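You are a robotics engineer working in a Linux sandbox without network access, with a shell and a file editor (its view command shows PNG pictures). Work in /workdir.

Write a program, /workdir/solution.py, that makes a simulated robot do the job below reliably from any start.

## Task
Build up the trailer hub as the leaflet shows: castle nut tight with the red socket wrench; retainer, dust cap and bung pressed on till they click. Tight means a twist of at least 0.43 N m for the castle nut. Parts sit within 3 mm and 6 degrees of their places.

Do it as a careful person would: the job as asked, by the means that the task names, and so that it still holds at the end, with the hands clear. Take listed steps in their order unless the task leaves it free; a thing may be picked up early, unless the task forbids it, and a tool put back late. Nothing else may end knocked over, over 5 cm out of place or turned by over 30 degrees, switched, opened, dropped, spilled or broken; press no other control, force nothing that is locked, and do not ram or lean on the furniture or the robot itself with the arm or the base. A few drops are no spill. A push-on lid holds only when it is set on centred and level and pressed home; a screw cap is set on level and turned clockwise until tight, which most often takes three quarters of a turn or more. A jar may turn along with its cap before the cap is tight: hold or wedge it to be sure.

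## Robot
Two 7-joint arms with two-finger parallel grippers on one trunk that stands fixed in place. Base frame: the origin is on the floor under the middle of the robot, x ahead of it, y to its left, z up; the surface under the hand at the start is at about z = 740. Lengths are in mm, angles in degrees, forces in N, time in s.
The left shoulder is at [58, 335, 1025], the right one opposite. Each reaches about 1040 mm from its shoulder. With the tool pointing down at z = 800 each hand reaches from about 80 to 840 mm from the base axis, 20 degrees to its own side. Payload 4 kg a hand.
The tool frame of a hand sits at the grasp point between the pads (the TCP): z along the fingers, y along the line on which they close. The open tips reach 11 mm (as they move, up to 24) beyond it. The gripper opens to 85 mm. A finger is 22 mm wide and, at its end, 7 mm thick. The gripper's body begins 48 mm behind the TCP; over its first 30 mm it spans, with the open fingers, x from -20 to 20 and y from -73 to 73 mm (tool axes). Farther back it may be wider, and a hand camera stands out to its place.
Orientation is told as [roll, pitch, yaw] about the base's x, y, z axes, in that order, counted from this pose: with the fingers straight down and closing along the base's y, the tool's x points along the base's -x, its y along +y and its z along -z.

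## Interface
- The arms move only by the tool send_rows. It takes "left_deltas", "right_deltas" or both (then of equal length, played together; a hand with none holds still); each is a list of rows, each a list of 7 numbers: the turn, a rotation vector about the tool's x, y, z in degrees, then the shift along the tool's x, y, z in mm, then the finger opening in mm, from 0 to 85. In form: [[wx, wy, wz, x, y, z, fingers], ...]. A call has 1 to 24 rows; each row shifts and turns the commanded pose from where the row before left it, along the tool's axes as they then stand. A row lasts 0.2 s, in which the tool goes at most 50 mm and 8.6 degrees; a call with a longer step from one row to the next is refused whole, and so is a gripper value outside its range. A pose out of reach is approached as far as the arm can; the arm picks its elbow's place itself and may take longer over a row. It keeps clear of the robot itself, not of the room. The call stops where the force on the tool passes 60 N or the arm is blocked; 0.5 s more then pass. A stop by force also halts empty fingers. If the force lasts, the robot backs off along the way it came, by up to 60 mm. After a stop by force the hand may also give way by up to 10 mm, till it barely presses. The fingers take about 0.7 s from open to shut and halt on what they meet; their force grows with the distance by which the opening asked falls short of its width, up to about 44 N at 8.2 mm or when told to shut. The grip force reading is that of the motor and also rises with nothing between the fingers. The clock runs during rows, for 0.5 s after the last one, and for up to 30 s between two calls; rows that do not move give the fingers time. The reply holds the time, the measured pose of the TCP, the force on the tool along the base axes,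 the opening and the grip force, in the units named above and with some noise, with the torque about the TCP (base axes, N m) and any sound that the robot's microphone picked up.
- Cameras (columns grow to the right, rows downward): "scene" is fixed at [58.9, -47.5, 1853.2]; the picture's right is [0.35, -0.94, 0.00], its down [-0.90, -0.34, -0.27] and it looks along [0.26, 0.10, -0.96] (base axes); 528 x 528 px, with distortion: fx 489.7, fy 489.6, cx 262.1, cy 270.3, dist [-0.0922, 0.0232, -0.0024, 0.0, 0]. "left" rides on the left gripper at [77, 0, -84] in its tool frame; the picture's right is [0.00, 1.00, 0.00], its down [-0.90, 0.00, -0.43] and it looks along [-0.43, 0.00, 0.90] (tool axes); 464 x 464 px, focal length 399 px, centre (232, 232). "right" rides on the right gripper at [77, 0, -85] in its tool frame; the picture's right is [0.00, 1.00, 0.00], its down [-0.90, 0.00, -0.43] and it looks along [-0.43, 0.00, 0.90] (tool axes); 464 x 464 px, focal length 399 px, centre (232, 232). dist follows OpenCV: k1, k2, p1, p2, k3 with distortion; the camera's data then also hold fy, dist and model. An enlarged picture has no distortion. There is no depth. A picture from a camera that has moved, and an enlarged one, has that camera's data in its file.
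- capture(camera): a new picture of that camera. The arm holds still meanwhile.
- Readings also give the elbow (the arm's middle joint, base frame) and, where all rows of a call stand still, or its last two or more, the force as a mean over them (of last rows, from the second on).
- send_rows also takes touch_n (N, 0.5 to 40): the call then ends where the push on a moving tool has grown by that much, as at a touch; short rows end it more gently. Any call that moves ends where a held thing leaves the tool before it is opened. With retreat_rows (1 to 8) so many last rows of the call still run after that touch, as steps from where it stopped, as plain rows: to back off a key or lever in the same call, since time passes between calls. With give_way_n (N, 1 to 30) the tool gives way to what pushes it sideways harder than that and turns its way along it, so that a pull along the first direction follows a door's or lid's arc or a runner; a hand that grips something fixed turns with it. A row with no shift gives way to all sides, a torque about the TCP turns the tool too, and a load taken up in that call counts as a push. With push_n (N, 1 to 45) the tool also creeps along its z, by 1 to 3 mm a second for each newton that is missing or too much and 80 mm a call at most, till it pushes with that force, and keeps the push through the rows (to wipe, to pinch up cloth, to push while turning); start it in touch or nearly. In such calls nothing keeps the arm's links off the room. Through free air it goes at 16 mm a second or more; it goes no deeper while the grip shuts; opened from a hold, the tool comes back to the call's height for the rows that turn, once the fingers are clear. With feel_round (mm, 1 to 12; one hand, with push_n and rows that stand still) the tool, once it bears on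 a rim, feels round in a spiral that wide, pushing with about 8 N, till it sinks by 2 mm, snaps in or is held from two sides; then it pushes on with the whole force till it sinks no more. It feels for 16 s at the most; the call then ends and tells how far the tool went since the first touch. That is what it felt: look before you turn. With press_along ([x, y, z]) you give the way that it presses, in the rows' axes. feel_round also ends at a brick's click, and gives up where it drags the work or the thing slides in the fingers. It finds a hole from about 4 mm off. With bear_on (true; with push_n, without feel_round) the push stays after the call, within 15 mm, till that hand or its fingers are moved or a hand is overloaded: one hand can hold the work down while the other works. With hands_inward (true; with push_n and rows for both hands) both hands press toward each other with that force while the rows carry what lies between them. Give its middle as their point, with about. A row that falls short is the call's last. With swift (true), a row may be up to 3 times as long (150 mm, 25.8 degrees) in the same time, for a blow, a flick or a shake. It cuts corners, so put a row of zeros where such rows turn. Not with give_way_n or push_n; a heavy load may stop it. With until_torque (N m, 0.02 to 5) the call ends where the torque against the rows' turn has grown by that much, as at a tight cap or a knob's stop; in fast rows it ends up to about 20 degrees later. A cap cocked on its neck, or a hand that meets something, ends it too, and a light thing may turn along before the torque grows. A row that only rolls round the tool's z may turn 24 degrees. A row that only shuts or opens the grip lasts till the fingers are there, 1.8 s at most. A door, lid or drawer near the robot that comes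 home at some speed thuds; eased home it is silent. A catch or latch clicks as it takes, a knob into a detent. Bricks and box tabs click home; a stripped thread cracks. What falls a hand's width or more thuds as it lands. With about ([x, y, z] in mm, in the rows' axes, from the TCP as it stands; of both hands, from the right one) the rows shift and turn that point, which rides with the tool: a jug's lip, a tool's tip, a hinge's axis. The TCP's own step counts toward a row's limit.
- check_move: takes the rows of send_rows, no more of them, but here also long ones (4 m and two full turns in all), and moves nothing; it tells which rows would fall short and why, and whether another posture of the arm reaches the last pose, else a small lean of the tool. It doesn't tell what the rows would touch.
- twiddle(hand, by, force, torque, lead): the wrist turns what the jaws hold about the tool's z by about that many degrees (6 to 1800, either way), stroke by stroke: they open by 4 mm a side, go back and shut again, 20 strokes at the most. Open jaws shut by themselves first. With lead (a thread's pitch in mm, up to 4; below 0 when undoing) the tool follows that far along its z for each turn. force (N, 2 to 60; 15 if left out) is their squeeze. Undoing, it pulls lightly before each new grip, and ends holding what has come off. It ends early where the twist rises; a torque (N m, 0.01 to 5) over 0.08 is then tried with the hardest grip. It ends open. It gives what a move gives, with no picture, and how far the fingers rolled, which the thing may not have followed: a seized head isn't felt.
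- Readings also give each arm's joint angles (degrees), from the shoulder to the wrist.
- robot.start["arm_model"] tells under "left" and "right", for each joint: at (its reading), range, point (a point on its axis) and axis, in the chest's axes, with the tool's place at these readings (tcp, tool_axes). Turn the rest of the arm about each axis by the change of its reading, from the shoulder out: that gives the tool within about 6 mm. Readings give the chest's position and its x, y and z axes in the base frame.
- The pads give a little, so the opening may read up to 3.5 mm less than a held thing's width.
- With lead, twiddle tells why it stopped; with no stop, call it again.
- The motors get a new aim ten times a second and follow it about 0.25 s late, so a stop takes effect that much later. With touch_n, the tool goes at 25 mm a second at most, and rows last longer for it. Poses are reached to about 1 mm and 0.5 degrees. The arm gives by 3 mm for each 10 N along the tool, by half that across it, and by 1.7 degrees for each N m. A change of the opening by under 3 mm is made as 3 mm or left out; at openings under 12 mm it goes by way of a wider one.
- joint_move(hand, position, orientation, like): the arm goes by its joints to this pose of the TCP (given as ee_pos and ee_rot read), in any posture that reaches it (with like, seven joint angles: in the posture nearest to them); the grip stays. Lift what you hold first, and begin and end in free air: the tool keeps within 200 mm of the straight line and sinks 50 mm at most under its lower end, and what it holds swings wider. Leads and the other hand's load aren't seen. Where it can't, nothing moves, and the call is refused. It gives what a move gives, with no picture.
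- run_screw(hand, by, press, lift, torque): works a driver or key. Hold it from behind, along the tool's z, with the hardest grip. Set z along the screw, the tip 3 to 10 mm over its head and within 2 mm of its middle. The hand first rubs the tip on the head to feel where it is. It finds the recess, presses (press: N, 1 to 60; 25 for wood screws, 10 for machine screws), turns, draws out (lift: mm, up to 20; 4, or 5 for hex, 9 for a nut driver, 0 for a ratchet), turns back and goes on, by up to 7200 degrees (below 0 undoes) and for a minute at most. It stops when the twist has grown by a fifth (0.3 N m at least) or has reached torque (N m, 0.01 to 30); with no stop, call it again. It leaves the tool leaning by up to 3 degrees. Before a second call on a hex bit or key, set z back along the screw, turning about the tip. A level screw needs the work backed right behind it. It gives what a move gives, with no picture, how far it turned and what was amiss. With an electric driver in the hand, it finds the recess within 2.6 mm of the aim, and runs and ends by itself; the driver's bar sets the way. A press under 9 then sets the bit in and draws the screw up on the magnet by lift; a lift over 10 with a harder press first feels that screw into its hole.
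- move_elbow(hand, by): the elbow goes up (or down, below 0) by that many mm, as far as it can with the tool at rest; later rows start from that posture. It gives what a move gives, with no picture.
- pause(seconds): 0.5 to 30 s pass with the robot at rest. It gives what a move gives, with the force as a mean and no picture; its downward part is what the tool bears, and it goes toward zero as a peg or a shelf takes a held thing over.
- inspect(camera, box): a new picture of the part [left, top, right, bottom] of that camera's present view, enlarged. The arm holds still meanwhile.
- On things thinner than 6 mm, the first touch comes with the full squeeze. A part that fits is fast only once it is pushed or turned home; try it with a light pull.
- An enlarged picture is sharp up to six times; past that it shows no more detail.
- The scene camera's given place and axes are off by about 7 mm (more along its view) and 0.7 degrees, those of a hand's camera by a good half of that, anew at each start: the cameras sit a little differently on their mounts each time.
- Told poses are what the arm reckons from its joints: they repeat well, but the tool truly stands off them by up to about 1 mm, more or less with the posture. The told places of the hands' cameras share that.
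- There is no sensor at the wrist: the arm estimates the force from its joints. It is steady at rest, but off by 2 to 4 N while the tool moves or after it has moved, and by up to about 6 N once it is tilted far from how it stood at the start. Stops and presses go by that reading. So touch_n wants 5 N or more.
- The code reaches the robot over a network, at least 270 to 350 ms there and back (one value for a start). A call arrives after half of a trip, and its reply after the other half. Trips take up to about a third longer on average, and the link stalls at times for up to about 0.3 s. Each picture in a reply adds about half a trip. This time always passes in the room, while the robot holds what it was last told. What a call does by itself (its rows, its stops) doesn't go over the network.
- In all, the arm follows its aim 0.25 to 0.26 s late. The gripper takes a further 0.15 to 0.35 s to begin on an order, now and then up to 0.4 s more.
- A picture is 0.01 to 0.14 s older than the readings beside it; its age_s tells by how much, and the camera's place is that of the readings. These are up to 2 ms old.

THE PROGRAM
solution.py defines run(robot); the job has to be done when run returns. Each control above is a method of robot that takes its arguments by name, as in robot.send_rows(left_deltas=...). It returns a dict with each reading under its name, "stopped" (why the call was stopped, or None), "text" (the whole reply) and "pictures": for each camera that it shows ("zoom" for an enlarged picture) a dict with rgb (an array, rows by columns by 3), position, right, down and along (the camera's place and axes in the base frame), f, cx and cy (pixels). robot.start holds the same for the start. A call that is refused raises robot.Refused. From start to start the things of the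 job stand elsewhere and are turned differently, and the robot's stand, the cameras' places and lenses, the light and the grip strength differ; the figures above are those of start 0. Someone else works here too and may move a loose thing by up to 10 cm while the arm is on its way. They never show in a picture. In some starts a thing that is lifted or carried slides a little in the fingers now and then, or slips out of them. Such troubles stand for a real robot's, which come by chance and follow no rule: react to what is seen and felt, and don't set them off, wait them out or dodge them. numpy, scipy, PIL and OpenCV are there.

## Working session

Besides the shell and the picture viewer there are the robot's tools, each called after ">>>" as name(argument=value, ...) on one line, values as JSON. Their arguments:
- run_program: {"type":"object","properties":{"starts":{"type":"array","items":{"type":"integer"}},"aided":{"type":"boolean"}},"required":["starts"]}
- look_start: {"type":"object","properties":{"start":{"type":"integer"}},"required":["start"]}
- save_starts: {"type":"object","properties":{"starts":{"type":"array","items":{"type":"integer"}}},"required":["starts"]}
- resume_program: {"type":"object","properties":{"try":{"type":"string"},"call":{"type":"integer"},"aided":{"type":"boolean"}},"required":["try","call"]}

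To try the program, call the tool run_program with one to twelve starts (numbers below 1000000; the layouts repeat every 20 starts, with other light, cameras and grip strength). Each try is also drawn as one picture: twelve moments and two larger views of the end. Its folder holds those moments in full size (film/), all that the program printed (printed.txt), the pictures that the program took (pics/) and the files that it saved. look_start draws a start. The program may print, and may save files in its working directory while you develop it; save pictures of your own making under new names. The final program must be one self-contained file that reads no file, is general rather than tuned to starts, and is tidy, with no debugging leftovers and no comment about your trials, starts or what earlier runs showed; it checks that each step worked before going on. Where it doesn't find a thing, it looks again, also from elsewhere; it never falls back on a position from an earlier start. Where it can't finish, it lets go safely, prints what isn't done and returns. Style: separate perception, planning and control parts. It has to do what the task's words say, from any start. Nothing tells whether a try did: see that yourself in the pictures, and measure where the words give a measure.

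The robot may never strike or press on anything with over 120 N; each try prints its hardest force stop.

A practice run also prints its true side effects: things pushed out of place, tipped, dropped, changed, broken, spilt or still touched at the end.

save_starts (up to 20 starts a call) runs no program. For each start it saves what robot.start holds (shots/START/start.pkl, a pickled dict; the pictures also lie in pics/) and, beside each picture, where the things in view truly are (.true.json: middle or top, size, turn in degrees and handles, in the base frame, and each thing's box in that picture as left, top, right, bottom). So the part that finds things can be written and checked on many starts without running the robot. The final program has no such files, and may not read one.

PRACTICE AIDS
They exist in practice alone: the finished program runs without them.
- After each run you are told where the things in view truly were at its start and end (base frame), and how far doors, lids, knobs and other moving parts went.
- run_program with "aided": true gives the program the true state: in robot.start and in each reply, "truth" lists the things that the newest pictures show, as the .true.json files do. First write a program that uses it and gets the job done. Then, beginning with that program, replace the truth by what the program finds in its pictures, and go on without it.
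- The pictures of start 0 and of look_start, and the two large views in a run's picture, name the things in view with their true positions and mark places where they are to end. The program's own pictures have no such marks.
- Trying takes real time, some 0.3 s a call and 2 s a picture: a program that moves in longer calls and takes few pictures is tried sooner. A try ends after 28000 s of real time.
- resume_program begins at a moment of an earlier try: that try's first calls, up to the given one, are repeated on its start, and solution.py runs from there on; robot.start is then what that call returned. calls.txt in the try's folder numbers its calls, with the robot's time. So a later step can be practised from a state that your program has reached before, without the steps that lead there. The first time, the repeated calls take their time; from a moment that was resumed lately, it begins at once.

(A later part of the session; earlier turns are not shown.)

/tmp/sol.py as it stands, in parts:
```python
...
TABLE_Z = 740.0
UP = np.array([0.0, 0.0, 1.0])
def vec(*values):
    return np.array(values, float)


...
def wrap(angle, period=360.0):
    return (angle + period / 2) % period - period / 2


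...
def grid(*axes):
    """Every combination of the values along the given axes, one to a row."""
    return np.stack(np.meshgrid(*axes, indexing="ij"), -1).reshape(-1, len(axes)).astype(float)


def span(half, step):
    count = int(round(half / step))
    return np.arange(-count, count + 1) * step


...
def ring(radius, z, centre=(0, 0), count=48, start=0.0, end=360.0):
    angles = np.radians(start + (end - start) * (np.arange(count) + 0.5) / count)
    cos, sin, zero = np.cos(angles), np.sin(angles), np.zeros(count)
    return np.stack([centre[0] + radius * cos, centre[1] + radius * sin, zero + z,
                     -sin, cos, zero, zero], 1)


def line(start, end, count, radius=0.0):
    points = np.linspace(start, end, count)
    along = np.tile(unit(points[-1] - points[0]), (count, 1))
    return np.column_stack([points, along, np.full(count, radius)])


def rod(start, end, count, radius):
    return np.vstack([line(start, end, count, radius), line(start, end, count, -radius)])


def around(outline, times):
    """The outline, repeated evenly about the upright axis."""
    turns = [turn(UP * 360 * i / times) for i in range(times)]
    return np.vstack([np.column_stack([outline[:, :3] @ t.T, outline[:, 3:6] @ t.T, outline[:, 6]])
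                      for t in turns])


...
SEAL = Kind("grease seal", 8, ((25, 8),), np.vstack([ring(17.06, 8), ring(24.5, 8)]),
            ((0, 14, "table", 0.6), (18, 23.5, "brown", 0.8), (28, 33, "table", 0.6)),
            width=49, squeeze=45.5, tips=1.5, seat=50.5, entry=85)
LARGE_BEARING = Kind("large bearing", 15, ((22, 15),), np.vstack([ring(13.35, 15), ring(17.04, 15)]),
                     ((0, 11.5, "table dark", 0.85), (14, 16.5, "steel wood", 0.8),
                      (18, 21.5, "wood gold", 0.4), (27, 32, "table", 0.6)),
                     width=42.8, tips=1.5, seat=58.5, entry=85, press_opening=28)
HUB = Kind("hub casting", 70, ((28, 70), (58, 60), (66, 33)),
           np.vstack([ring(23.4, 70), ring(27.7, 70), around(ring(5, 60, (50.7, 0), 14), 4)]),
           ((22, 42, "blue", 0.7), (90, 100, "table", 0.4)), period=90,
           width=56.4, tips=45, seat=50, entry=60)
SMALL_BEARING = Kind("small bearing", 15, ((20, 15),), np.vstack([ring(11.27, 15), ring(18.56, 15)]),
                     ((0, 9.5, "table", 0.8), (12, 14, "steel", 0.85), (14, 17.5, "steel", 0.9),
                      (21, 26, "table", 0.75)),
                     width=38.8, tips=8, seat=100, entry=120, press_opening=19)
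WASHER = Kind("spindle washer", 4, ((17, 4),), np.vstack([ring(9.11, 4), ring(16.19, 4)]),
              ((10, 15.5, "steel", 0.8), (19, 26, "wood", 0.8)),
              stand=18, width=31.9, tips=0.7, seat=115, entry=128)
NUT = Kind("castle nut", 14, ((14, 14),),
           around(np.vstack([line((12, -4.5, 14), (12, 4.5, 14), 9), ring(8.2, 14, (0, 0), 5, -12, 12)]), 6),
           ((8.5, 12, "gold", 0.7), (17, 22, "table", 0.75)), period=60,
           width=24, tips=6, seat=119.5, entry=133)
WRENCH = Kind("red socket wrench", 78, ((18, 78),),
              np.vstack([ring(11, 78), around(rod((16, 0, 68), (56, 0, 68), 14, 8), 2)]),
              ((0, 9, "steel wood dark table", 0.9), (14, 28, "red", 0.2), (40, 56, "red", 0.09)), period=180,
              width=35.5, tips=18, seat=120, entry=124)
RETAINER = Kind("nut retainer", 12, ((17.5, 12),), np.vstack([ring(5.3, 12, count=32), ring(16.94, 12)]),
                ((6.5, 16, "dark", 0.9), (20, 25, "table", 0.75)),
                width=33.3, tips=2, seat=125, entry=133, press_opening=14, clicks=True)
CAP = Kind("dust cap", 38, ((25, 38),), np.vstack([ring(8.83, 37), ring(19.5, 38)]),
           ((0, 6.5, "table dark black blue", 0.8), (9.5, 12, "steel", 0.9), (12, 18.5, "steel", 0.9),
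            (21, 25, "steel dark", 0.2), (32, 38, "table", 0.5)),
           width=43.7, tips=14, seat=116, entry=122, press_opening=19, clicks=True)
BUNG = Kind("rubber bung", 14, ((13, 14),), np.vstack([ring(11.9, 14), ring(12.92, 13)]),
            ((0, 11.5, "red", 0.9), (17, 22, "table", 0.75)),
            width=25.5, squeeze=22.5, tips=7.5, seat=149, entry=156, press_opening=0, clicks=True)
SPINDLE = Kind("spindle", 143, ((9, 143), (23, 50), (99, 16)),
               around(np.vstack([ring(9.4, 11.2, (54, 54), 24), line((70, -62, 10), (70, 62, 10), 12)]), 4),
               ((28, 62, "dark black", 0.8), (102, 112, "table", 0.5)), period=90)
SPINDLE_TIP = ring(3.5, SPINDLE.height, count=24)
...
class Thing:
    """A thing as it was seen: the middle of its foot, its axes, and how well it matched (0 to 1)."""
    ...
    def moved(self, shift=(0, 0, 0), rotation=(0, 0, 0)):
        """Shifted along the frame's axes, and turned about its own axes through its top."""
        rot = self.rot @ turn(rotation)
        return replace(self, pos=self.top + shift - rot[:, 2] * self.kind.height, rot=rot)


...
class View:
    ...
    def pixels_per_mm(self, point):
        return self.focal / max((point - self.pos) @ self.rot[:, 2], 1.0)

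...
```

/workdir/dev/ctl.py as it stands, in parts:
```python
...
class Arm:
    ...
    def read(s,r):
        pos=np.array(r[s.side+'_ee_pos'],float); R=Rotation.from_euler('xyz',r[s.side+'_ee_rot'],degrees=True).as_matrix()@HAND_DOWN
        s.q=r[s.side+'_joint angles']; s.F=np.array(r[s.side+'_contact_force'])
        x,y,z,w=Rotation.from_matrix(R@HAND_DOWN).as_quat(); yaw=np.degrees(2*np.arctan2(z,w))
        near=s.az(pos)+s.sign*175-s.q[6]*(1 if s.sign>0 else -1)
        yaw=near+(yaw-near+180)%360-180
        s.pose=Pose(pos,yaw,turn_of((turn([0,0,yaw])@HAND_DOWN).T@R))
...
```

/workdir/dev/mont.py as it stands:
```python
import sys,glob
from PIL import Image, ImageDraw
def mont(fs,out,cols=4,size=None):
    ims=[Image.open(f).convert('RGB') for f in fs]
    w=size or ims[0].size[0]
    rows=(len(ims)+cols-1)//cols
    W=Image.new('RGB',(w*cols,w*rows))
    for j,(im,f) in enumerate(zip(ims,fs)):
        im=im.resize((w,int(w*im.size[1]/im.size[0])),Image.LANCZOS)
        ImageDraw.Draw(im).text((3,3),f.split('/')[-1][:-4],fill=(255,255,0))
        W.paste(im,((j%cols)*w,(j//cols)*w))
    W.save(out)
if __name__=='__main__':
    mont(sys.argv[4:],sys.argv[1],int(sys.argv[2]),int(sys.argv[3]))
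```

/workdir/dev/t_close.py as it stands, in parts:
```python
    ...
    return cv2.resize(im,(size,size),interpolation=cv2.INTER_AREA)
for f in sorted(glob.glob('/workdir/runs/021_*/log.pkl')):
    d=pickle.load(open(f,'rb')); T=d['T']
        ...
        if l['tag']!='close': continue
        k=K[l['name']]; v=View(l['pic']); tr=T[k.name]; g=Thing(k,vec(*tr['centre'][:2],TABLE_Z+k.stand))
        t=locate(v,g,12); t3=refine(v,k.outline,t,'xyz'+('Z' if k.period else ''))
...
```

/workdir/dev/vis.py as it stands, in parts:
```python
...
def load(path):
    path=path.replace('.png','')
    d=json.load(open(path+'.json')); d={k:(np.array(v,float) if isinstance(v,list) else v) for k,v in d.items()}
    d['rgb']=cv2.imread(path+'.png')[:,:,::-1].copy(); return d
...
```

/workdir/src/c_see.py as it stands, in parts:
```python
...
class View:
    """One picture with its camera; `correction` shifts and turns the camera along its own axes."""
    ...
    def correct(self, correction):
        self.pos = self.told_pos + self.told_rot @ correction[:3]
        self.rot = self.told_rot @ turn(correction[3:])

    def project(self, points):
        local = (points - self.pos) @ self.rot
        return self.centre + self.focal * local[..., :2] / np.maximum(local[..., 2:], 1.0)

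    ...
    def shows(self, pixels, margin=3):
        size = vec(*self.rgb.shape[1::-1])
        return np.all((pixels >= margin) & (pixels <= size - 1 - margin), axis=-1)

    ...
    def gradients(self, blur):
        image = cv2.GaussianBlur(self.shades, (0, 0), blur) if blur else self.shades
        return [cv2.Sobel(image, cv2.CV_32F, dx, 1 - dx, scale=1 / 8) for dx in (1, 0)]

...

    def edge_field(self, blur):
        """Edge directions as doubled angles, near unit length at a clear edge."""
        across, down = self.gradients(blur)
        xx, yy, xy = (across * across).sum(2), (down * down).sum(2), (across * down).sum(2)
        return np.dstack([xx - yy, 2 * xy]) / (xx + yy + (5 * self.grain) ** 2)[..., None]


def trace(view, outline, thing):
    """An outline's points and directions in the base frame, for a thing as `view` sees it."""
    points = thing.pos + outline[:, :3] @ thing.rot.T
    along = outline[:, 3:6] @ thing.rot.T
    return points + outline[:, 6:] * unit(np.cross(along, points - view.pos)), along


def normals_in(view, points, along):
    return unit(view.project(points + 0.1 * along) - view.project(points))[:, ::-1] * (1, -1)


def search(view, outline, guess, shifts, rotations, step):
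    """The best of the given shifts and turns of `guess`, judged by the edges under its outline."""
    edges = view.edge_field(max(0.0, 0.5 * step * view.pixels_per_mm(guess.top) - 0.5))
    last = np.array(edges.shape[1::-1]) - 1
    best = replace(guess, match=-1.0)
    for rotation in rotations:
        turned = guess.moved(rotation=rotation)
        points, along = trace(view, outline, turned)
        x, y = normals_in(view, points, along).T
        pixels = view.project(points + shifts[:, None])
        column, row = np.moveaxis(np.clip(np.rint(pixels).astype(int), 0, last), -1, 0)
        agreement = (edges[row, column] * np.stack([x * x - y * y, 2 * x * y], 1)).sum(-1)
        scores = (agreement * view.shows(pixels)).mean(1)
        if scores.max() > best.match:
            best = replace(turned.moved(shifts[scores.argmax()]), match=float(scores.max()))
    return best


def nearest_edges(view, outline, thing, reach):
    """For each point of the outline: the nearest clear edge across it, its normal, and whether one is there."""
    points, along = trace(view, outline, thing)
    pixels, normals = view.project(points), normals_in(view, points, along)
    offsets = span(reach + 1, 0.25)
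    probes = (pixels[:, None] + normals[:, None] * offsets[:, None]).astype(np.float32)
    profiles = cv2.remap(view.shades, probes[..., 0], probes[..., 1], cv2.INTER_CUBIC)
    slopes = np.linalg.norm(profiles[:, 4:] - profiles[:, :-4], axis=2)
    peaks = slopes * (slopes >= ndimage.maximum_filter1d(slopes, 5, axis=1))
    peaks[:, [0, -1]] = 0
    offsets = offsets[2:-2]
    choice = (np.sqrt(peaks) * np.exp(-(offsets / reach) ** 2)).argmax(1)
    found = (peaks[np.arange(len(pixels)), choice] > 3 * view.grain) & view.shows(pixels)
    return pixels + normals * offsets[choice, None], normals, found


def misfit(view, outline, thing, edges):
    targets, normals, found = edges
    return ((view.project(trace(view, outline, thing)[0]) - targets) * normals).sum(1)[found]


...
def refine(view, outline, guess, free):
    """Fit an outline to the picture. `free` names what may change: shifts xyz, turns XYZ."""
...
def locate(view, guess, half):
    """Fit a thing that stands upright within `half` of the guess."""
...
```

```bash
cd /workdir; python3 - <<'E'
p='src/c_see.py'; s=open(p).read()
s=s.replace('''    def edge_field(self, blur):
        """Edge directions as doubled angles, near unit length at a clear edge."""
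        across, down = self.gradients(blur)
        xx, yy, xy = (across * across).sum(2), (down * down).sum(2), (across * down).sum(2)
        return np.dstack([xx - yy, 2 * xy]) / (xx + yy + (5 * self.grain) ** 2)[..., None]
''','''    def edge_field(self, blur):
        """Edge directions as doubled angles, near unit length at a clear edge."""
        across, down = self.gradients(blur)
        xx, yy, xy = (across * across).sum(2), (down * down).sum(2), (across * down).sum(2)
        return np.dstack([xx - yy, 2 * xy]) / (xx + yy + (4 * self.grain) ** 2)[..., None]

    @cached_property
    def fine_edges(self):
        return self.edge_field(0)

    def agreement(self, edges, pixels, normals):
        """How well the edges at these pixels lie across the normals, from -1 to 1."""
        last = np.array(edges.shape[1::-1]) - 1
        column, row = np.moveaxis(np.clip(np.rint(pixels).astype(int), 0, last), -1, 0)
        x, y = normals.T
        return (edges[row, column] * np.stack([x * x - y * y, 2 * x * y], 1)).sum(-1) * self.shows(pixels)
''')
s=s.replace('''    last = np.array(edges.shape[1::-1]) - 1
    best = replace(guess, match=-1.0)''','''    best = replace(guess, match=-1.0)''')
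s=s.replace('''        x, y = normals_in(view, points, along).T
        pixels = view.project(points + shifts[:, None])
        column, row = np.moveaxis(np.clip(np.rint(pixels).astype(int), 0, last), -1, 0)
        agreement = (edges[row, column] * np.stack([x * x - y * y, 2 * x * y], 1)).sum(-1)
        scores = (agreement * view.shows(pixels)).mean(1)
''','''        pixels = view.project(points + shifts[:, None])
        scores = view.agreement(edges, pixels, normals_in(view, points, along)).mean(1)
''')
s=s.replace('''    found = (peaks[np.arange(len(pixels)), choice] > 3 * view.grain) & view.shows(pixels)
    return pixels + normals * offsets[choice, None], normals, found
''','''    targets = pixels + normals * offsets[choice, None]
    return targets, normals, (peaks.max(1) > 0) & (view.agreement(view.fine_edges, targets, normals) > 0.4)
''')
s+='''def calibrate(views, spindle):
    """A hand camera's correction and the spindle's place, from views of its plate from several sides."""
    outline = SPINDLE.outline
    fits = []
    for view in views:
        rough = locate(view, spindle, 16)
        rough = rough.moved(rotation=UP * (wrap(rough.yaw - spindle.yaw, 90) + spindle.yaw - rough.yaw))
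        fits.append(search(view, outline, rough, grid(span(6, 1), span(6, 1), span(12, 2)), [np.zeros(3)], 1.0))
    fits = [refine(view, outline, fit, "xyzXYZ") for view, fit in zip(views, fits)]
    values = np.zeros(9)

    def placed(values):
        for view in views:
            view.correct(values[:6])
        return spindle.moved((*values[6:8], 0), UP * values[8])

    def errors(values, edges):
        thing = placed(values)
        return np.concatenate([misfit(view, outline, thing, e) for view, e in zip(views, edges)]
                              + [values[:6] * (0.05, 0.05, 0.05, 1, 1, 1)])

    for _ in range(3):
        edges = [nearest_edges(view, outline, fit, 1.5) for view, fit in zip(views, fits)]
        values = least_squares(errors, values, args=(edges,), loss="soft_l1", f_scale=0.5).x
        fits = [refine(view, outline, placed(values), "xyz") for view in views]
    thing = placed(values)
    return values[:6], replace(thing, match=min(fit.match for fit in fits))


'''
open(p,'w').write(s)
E
cat src/[a-z]_*.py > /tmp/sol.py
cat > dev/t_cal.py <<'E'
import sys,pickle,glob,time; sys.path.insert(0,'/tmp')
from sol import *
np.set_printoptions(precision=2,suppress=True,linewidth=200)
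out={}
for f in sorted(glob.glob('/workdir/runs/021_*/log.pkl')):
    d=pickle.load(open(f,'rb'))
    for side in ('left','right'):
        t0=time.time()
        vs=[View(l['pic']) for l in d['log'] if l['tag']=='calib' and l['side']==side]
        c,s=calibrate(vs,Thing(SPINDLE,vec(*(d['S']+[4,-5]),740)))
        each=[refine(v,SPINDLE.outline,s,'xy').pos[:2]-s.pos[:2] for v in vs]
        v=[View(l['pic'],c) for l in d['log'] if l['tag']=='tip' and l['side']==side][0]
        tp=search(v,SPINDLE_TIP,s,grid(span(3,.3),span(3,.3),[0]),[np.zeros(3)],.3); tp=refine(v,SPINDLE_TIP,tp,'xy')
        print(f[-11:-8],side[0],c,s.pos[:2]-d['S'],'%.2f m%.2f'%(s.yaw,s.match),np.abs(each).max().round(2),'tip',tp.pos[:2]-s.pos[:2],round(tp.match,2),'%.1fs'%(time.time()-t0))
        out[f,side]=c
pickle.dump(out,open('/tmp/cal.pkl','wb'))
E
python3 dev/t_cal.py
sed -i "s/v=View(l\['pic'\]); tr/v=View(l['pic'],CAL[f,l['side']]); tr/; s/^K={/CAL=pickle.load(open('\/tmp\/cal.pkl','rb'));K={/" dev/t_close.py; python3 dev/t_close.py
```

```text
100 l [ 2.32  0.98 -6.36  0.2   0.22 -0.03] [-0.15 -0.03] -0.05 m0.85 0.18 tip [0.29 0.3 ] 1.0 0.8s
100 r [-0.98 -3.94  0.16 -0.35 -0.26 -0.08] [-0.95  0.45] 0.04 m0.81 0.05 tip [ 0.3  -0.31] 1.0 0.7s
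121 l [ 1.97 -1.16 -0.01 -0.23 -0.66  1.45] [ 0.24 -0.62] -1.95 m0.84 0.16 tip [-0.23  0.47] 1.0 0.8s
121 r [-6.47 -1.73  2.43 -0.24 -0.2  -0.18] [ 2.96 -1.08] 0.18 m0.78 0.17 tip [-0.08  0.31] 1.0 0.8s
142 l [-2.72 -2.69  2.43 -0.15 -0.05 -0.03] [ 0.09 -0.49] 0.09 m0.83 0.14 tip [0.39 0.35] 1.0 0.8s
142 r [-0.78  0.26 -0.36 -0.18  0.03  0.05] [ 0.08 -0.92] -0.38 m0.79 0.14 tip [ 0.17 -0.2 ] 1.0 0.8s
163 l [-7.5   2.48 -3.73 -0.22  0.62  0.2 ] [ 0.77 -0.64] 0.42 m0.83 0.2 tip [0.19 0.39] 1.0 0.8s
163 r [ 6.    2.35  0.61 -0.13  0.09  0.04] [ 0.26 -0.05] 0.00 m0.82 0.08 tip [0.26 0.32] 1.0 0.7s
185 l [-2.79  1.29 -6.89 -0.31  0.03  0.27] [-0.49  0.2 ] -0.33 m0.78 0.08 tip [0.2  0.11] 1.0 0.8s
185 r [ 4.18 -3.65  7.19 -0.14 -0.09 -0.01] [-1.12 -0.7 ] -0.57 m0.80 0.1 tip [-0.05 -0.22] 1.0 0.8s
207 l [ 1.53  1.81  2.78 -0.31 -0.15  0.44] [1.   0.82] -0.43 m0.80 0.53 tip [-1.14  0.04] 1.0 0.7s
207 r [ 0.83  4.3  -2.38  0.03  0.15 -0.19] [-0.06 -1.07] -0.10 m0.89 0.11 tip [-0.12 -0.74] 1.0 0.7s
228 l [ 2.73  2.54 -0.9  -0.49  0.08 -0.16] [-0.22 -1.22] 0.47 m0.78 0.17 tip [0.45 0.67] 1.0 0.7s
228 r [ 4.67  0.76 -0.58 -0.01 -0.09  0.16] [0.78 0.12] 0.20 m0.86 0.08 tip [-0.07 -0.34] 1.0 0.7s
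249 l [-0.53 -4.41  0.02 -0.13  0.   -0.1 ] [-1.23 -0.08] 0.06 m0.76 0.09 tip [ 0.96 -0.04] 1.0 0.7s
249 r [ 1.78 -0.03  3.23 -0.19 -0.02  0.1 ] [1.77 1.24] -0.33 m0.90 0.29 tip [-0.43 -0.64] 1.0 0.7s
271 l [ 0.97  1.42  1.42 -0.5   0.1   0.22] [0.11 0.01] 0.09 m0.85 0.1 tip [0.04 0.57] 1.0 0.7s
271 r [-3.74 -2.55 -1.12 -0.33  0.   -0.03] [ 0.26 -0.96] 0.62 m0.83 0.14 tip [ 0.34 -0.29] 1.0 0.7s
292 l [-4.66  1.89  1.08 -0.07  0.03  0.11] [0.3  0.68] 0.18 m0.84 0.08 tip [0.24 0.42] 1.0 0.7s
292 r [-0.14 -2.25  1.27 -0.53 -0.44 -0.02] [-1.69  1.26] 0.08 m0.77 0.1 tip [ 0.74 -0.35] 1.0 0.7s
314 l [-2.86  0.78 -2.89  0.03  0.15  0.27] [ 0.1  -0.24] -0.11 m0.90 0.2 tip [0.13 0.39] 1.0 0.7s
314 r [-2.51 -1.39  2.34 -0.35  0.04 -0.13] [-0.89 -1.39] 0.06 m0.77 0.15 tip [0.45 0.52] 1.0 0.8s
338 l [ 3.06 -2.48 -4.11  0.1   0.3   0.86] [-0.26 -0.67] -1.14 m0.88 0.14 tip [-0.22  0.41] 1.0 0.8s
338 r [-1.6  -2.39 -1.22 -0.64  0.21 -0.09] [ 0.99 -0.81] -0.08 m0.82 0.08 tip [ 0.26 -0.43] 1.0 0.7s
grease seal | 0.92/0.92(-0) 0.47nut r | 0.92/0.96(+0) 0.60nut r | 1.00/1.00(-0) 0.50large | 1.00/1.00(-0) 0.49small | 0.97/0.98(+0) 0.51nut r | 0.85/0.99(+1) 0.64nut r | 0.90/0.96(+1) 0.61nut r | 0.90/0.90(-0) 0.42nut r | 0.97/1.00(+0) 0.66nut r | 0.92/0.90(-1) 0.48large | 0.57/0.89(-4) 0.51large | 0.91/0.97(+1) 0.59nut r
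large bearing | 0.97/0.97(+1) 0.52dust  | 0.98/0.98(-0) 0.46small | 0.98/0.99(-0) 0.46small | 1.00/1.00(+1) 0.58small | 0.99/0.98(+0) 0.49small | 1.00/1.00(+1) 0.51small | 0.99/0.99(+0) 0.49dust  | 0.97/0.97(+1) 0.50small | 1.00/1.00(+0) 0.53dust  | 1.00/1.00(-0) 0.50dust  | 1.00/1.00(-0) 0.47small | 1.00/1.00(+1) 0.49dust 
hub casting | 0.98/0.99(+0 y-45) 0.40dust  | 0.74/0.88(+1 y+43) 0.51nut r | 0.99/0.99(+0 y+45) 0.41nut r | 0.97/0.99(+1 y-45) 0.38dust  | 0.97/0.99(+1 y+44) 0.38dust  | 0.42/0.84(+3 y+45) 0.68nut r | 0.74/0.85(+1 y-44) 0.38nut r | 0.75/0.87(+1 y-44) 0.36small | 0.77/0.91(+1 y+45) 0.51nut r | 0.82/0.85(+1 y-45) 0.35dust  | 0.80/0.88(+1 y+45) 0.46nut r | 0.74/0.91(+1 y+44) 0.47nut r
small bearing | 0.99/0.99(+0) 0.43dust  | 0.97/0.97(+0) 0.34dust  | 1.00/1.00(+0) 0.39dust  | 0.98/0.98(+1) 0.32dust  | 1.00/1.00(+1) 0.39nut r | 1.00/1.00(+1) 0.40nut r | 0.98/0.98(+1) 0.31dust  | 1.00/1.00(+1) 0.33dust  | 0.97/0.97(+1) 0.42dust  | 1.00/1.00(+0) 0.44nut r | 1.00/1.00(+0) 0.40nut r | 1.00/1.00(+1) 0.41dust 
dust cap | 0.99/0.99(+2) 0.31nut r | 1.00/1.00(+1) 0.49small | 1.00/1.00(+2) 0.50small | 0.99/1.00(+1) 0.50small | 1.00/1.00(+2) 0.50small | 1.00/1.00(+2) 0.50small | 1.00/1.00(+1) 0.23small | 1.00/1.00(+1) 0.34small | 1.00/1.00(+1) 0.32small | 1.00/1.00(+1) 0.30small | 1.00/1.00(+1) 0.26nut r | 1.00/1.00(+1) 0.50small
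spindle washer | 1.00/1.00(+1) 0.50nut r | 1.00/1.00(+1) 0.60nut r | 1.00/1.00(+1) 0.60nut r | 1.00/1.00(+1) 0.60nut r | 1.00/1.00(+1) 0.45nut r | 1.00/1.00(+1) 0.60nut r | 1.00/1.00(+2) 0.51nut r | 1.00/1.00(+1) 0.60nut r | 1.00/1.00(+1) 0.60nut r | 1.00/1.00(+1) 0.49nut r | 1.00/1.00(+1) 0.56nut r | 1.00/1.00(+1) 0.60nut r
castle nut | 0.93/0.95(+2 y-1) 0.22large | 0.99/0.99(+2 y-2) 0.26large | 0.93/0.95(+2 y-1) 0.24large | 0.93/0.96(+2 y-2) 0.20nut r | 0.96/0.98(+2 y-0) 0.26small | 0.96/0.96(+2 y+1) 0.28large | 0.96/0.96(+2 y+0) 0.30nut r | 0.93/0.95(+3 y+2) 0.31large | 0.95/0.95(+2 y-0) 0.35large | 0.94/0.95(+2 y+1) 0.24large | 0.96/0.96(+2 y+1) 0.36large | 0.95/0.95(+2 y-0) 0.30nut r
nut retainer | 1.00/1.00(-0) 0.26large | 1.00/1.00(-1) 0.27large | 1.00/1.00(-1) 0.24large | 0.96/0.96(+0) 0.32large | 1.00/1.00(-1) 0.26large | 1.00/1.00(-3) 0.28large | 1.00/1.00(-0) 0.44large | 1.00/1.00(-0) 0.25small | 1.00/1.00(-1) 0.34large | 1.00/1.00(-3) 0.25large | 0.99/0.96(+1) 0.31large | 1.00/1.00(-1) 0.28large
rubber bung | 0.92/0.91(+1) 0.32large | 0.98/0.99(+0) 0.42large | 0.90/0.89(+1) 0.26large | 0.82/0.83(+1) 0.26large | 0.92/0.93(+1) 0.35large | 0.99/0.99(+0) 0.35large | 0.98/1.00(+1) 0.34large | 0.98/0.99(+1) 0.32large | 0.98/1.00(+1) 0.32large | 0.86/0.88(+1) 0.33large | 0.94/0.93(+1) 0.42large | 0.89/0.88(+1) 0.27large
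red socket wrench | 0.63/0.62(+1 y-2) 0.28nut r | 0.62/0.60(+2 y-1) 0.36nut r | 0.62/0.62(+2 y-1) 0.20small | 0.61/0.63(+2 y-2) 0.15nut r | 0.64/0.62(+1 y-1) 0.17nut r | 0.62/0.63(+2 y+1) 0.27small | 0.63/0.62(+2 y+2) 0.29large | 0.62/0.62(+2 y+2) 0.29dust  | 0.62/0.65(+2 y-2) 0.31large | 0.62/0.62(+2 y-2) 0.31nut r | 0.61/0.61(+2 y-1) 0.31dust  | 0.62/0.60(+3 y-2) 0.26nut r
```

View /tmp/m.png

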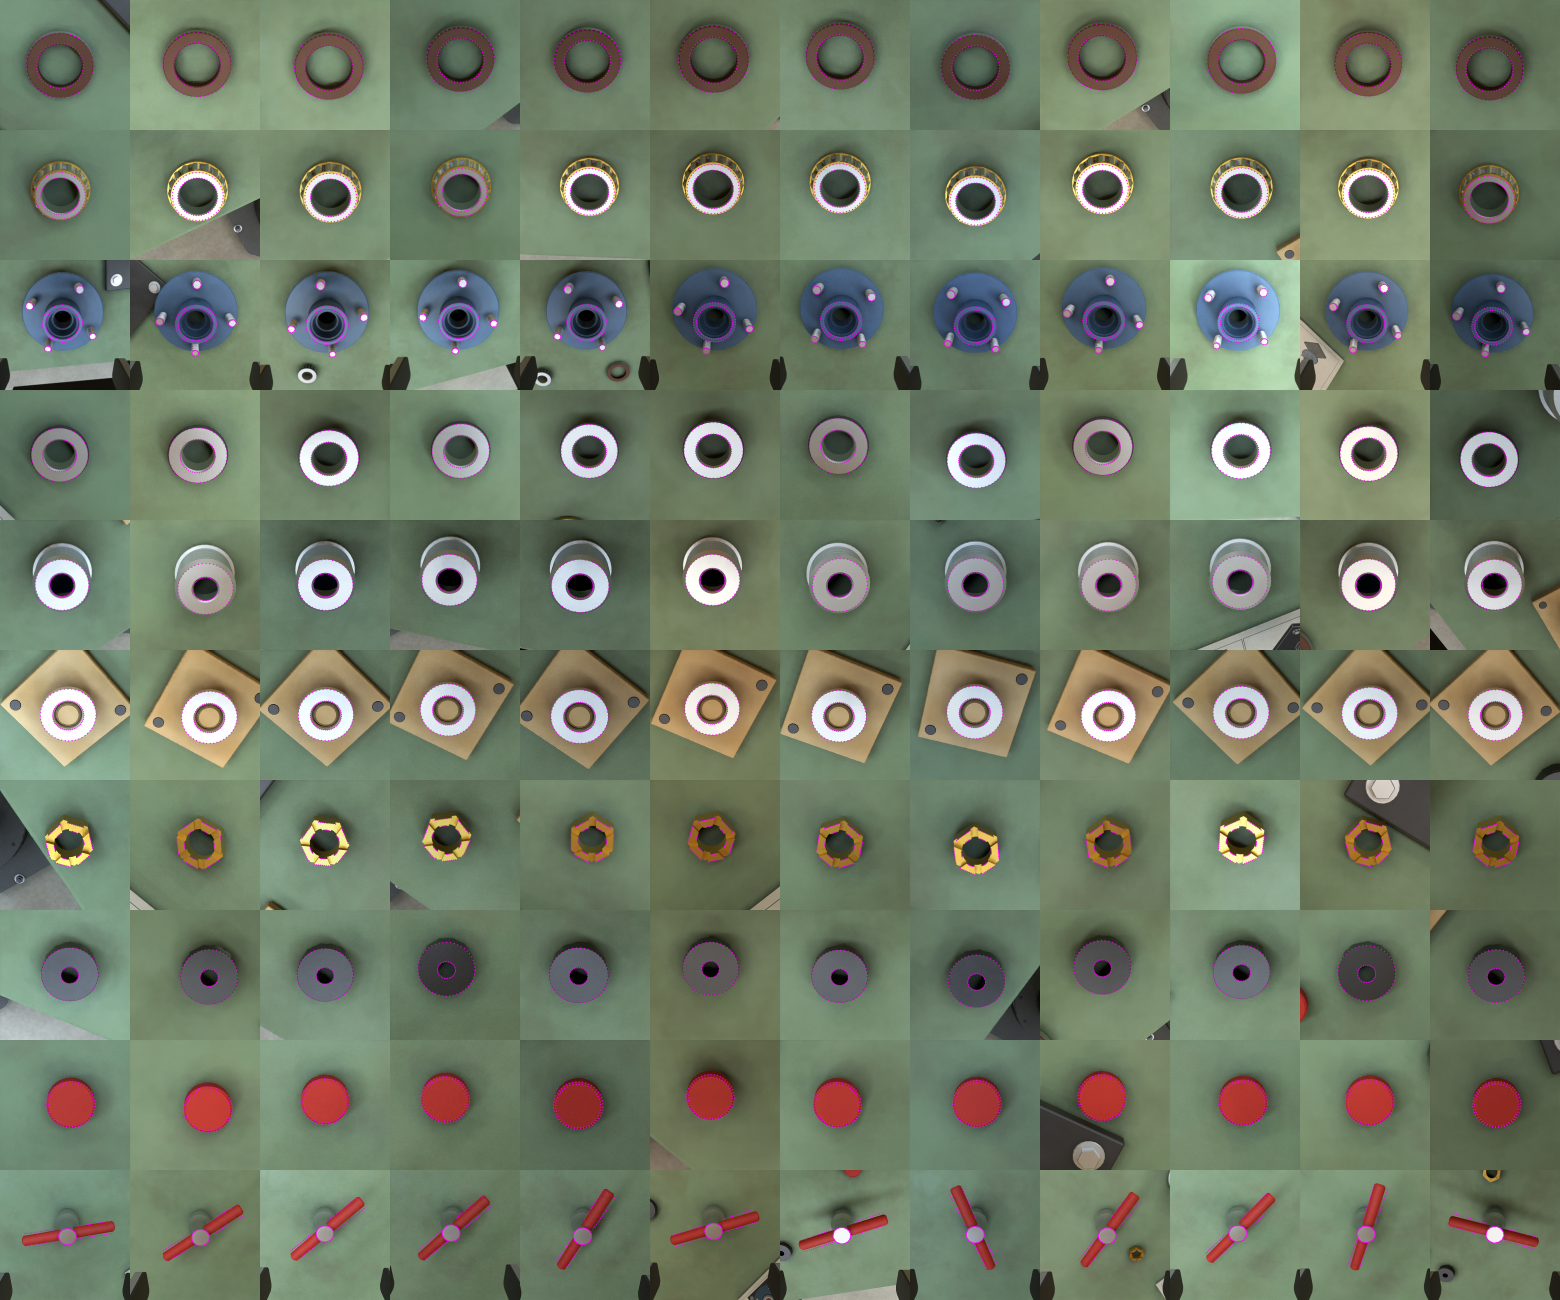

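```bash
cd /workdir; cat > dev/t_dims.py <<'E'
import sys,pickle,glob,time; sys.path.insert(0,'/tmp')
from sol import *
np.set_printoptions(precision=2,suppress=True,linewidth=200)
CAL=pickle.load(open('/tmp/cal.pkl','rb'))
D=[(f,pickle.load(open(f,'rb'))) for f in sorted(glob.glob('/workdir/runs/021_*/log.pkl'))]
def fitdims(k,make,p):
    obs=[]
    for f,d in D:
        for l in d['log']:
            if l.get('name')==k.name:
                v=View(l['pic'],CAL[f,l['side']]); obs.append([v,locate(v,Thing(k,vec(*d['T'][k.name]['centre'][:2],TABLE_Z+k.stand)),8)])
    p=vec(*p)
    for it,reach in enumerate((1.5,1.2,1,0.8,0.6)):
        E=[nearest_edges(v,make(p),t,reach*v.pixels_per_mm(t.top)) for v,t in obs]
        p=least_squares(lambda q:np.concatenate([misfit(v,make(q),t,e) for (v,t),e in zip(obs,E)]),p,loss='soft_l1',f_scale=.5).x
        for o in obs: o[1]=refine(o[0],make(p),o[1],'xyZ' if k.period else 'xy')
    print(k.name,p,np.array([t.match for v,t in obs]))
fitdims(WRENCH,lambda p:np.vstack([ring(p[0], 78), around(rod((16, 0, p[2]), (56, 0, p[2]), 14, p[1]), 2)]),[11,7,68])
fitdims(NUT,lambda p:around(np.vstack([line((p[0], -4.5, 14), (p[0], 4.5, 14), 9), ring(p[1], 14, (0, 0), 5, -12, 12)]), 6),[12,8.2])
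fitdims(HUB,lambda p:np.vstack([ring(p[0], 70), ring(p[1], 70), around(ring(p[2], p[4], (p[3], 0), 14), 4)]),[23.4,27.7,5,50.7,60])
for k,a,b in ((SEAL,17.06,24.5),(LARGE_BEARING,13.35,17.04),(SMALL_BEARING,11.27,18.56),(WASHER,9.11,16.19),(RETAINER,5.3,16.94)):
    fitdims(k,lambda p:np.vstack([ring(p[0],k.height),ring(p[1],k.height)]),[a,b])
fitdims(CAP,lambda p:np.vstack([ring(p[0],p[2]),ring(p[1],38)]),[8.83,19.5,37])
fitdims(BUNG,lambda p:np.vstack([ring(p[0],14),ring(p[1],p[2])]),[11.9,12.92,13])
E
python3 dev/t_dims.py; ls runs/022_start4/pics runs/017_start4/pics runs/015_start4/pics | tr '\n' ' '
```

```text
red socket wrench [11.12  6.92 68.  ] [1. 1. 1. 1. 1. 1. 1. 1. 1. 1. 1. 1.]
castle nut [12.11  8.28] [0.96 0.99 0.98 0.96 0.98 0.96 0.98 0.96 0.96 0.95 0.96 0.96]
hub casting [23.44 27.91  4.91 50.86 60.42] [0.96 0.92 0.89 0.98 0.97 0.73 0.89 0.91 0.94 0.89 0.94 0.91]
grease seal [17.06 24.54] [0.92 0.99 1.   1.   0.99 0.92 0.93 0.9  1.   0.91 1.   0.96]
large bearing [13.32 17.1 ] [0.97 0.99 0.98 1.   0.99 1.   0.99 0.99 1.   1.   1.   1.  ]
small bearing [11.24 18.63] [0.99 0.97 1.   0.98 1.   1.   0.98 1.   0.97 1.   1.   1.  ]
spindle washer [ 9.16 16.27] [1. 1. 1. 1. 1. 1. 1. 1. 1. 1. 1. 1.]
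nut retainer [ 5.32 16.88] [1.   1.   1.   0.99 1.   1.   1.   1.   1.   1.   1.   1.  ]
dust cap [ 8.89 19.63 37.03] [0.98 1.   1.   0.99 1.   1.   1.   1.   1.   1.   1.   1.  ]
rubber bung [12.97 12.97 13.85] [1. 1. 1. 1. 1. 1. 1. 1. 1. 1. 1. 1.]
runs/015_start4/pics: 247_right.json 247_right.png 248_zoom.json 248_zoom.png 250_right.json 250_right.png 252_right.json 252_right.png 253_zoom.json 253_zoom.png 255_right.json 255_right.png 257_right.json 257_right.png 259_right.json 259_right.png 262_right.json 262_right.png 264_right.json 264_right.png 266_right.json 266_right.png 268_right.json 268_right.png 270_right.json 270_right.png 272_right.json 272_right.png 274_right.json 274_right.png 276_right.json 276_right.png 278_right.json 278_right.png 280_right.json 280_right.png 282_right.json 282_right.png 284_right.json 284_right.png 286_right.json 286_right.png 288_right.json 288_right.png 290_right.json 290_right.png 293_right.json 293_right.png 295_right.json 295_right.png 297_right.json 297_right.png 299_right.json 299_right.png 301_right.json 301_right.png 303_right.json 303_right.png 305_right.json 305_right.png 307_right.json 307_right.png 309_right.json 309_right.png 311_right.json 311_right.png 313_right.json 313_right.png 315_right.json 315_right.png  runs/017_start4/pics: 337_right.json 337_right.png 343_right.json 343_right.png 351_right.json 351_right.png 355_right.json 355_right.png 361_right.json 361_right.png 366_right.json 366_right.png 368_right.json 368_right.png 370_right.json 370_right.png 372_right.json 372_right.png 374_right.json 374_right.png 377_right.json 377_right.png 379_right.json 379_right.png 383_right.json 383_right.png 384_zoom.json 384_zoom.png 387_right.json 387_right.png 393_right.json 393_right.png 399_right.json 399_right.png 402_right.json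 402_right.png 404_right.json 404_right.png 406_right.json 406_right.png 408_right.json 408_right.png 410_right.json 410_right.png 412_right.json 412_right.png 416_right.json 416_right.png 417_zoom.json 417_zoom.png 420_right.json 420_right.png 426_right.json 426_right.png 433_right.json 433_right.png 435_right.json 435_right.png 437_right.json 437_right.png 439_right.json 439_right.png 441_right.json 441_right.png 443_right.json 443_right.png 445_right.json 445_right.png 449_right.json 449_right.png 450_zoom.json 450_zoom.png  runs/022_start4/pics: 257_right.json 257_right.png 259_right.json 259_right.png 261_right.json 261_right.png 264_right.json 264_right.png 266_right.json 266_right.png 268_right.json 268_right.png 270_right.json 270_right.png 272_right.json 272_right.png 274_right.json 274_right.png 276_right.json 276_right.png 278_right.json 278_right.png 280_right.json 280_right.png 
```

```bash
cd /workdir; python3 dev/mont.py /tmp/m.png 4 380 runs/022_start4/pics/257_right.png runs/022_start4/pics/280_right.png runs/017_start4/pics/{337,343}_right.png runs/015_start4/pics/{247_right,248_zoom,250_right,253_zoom}.png
```

```text
(no output)
```

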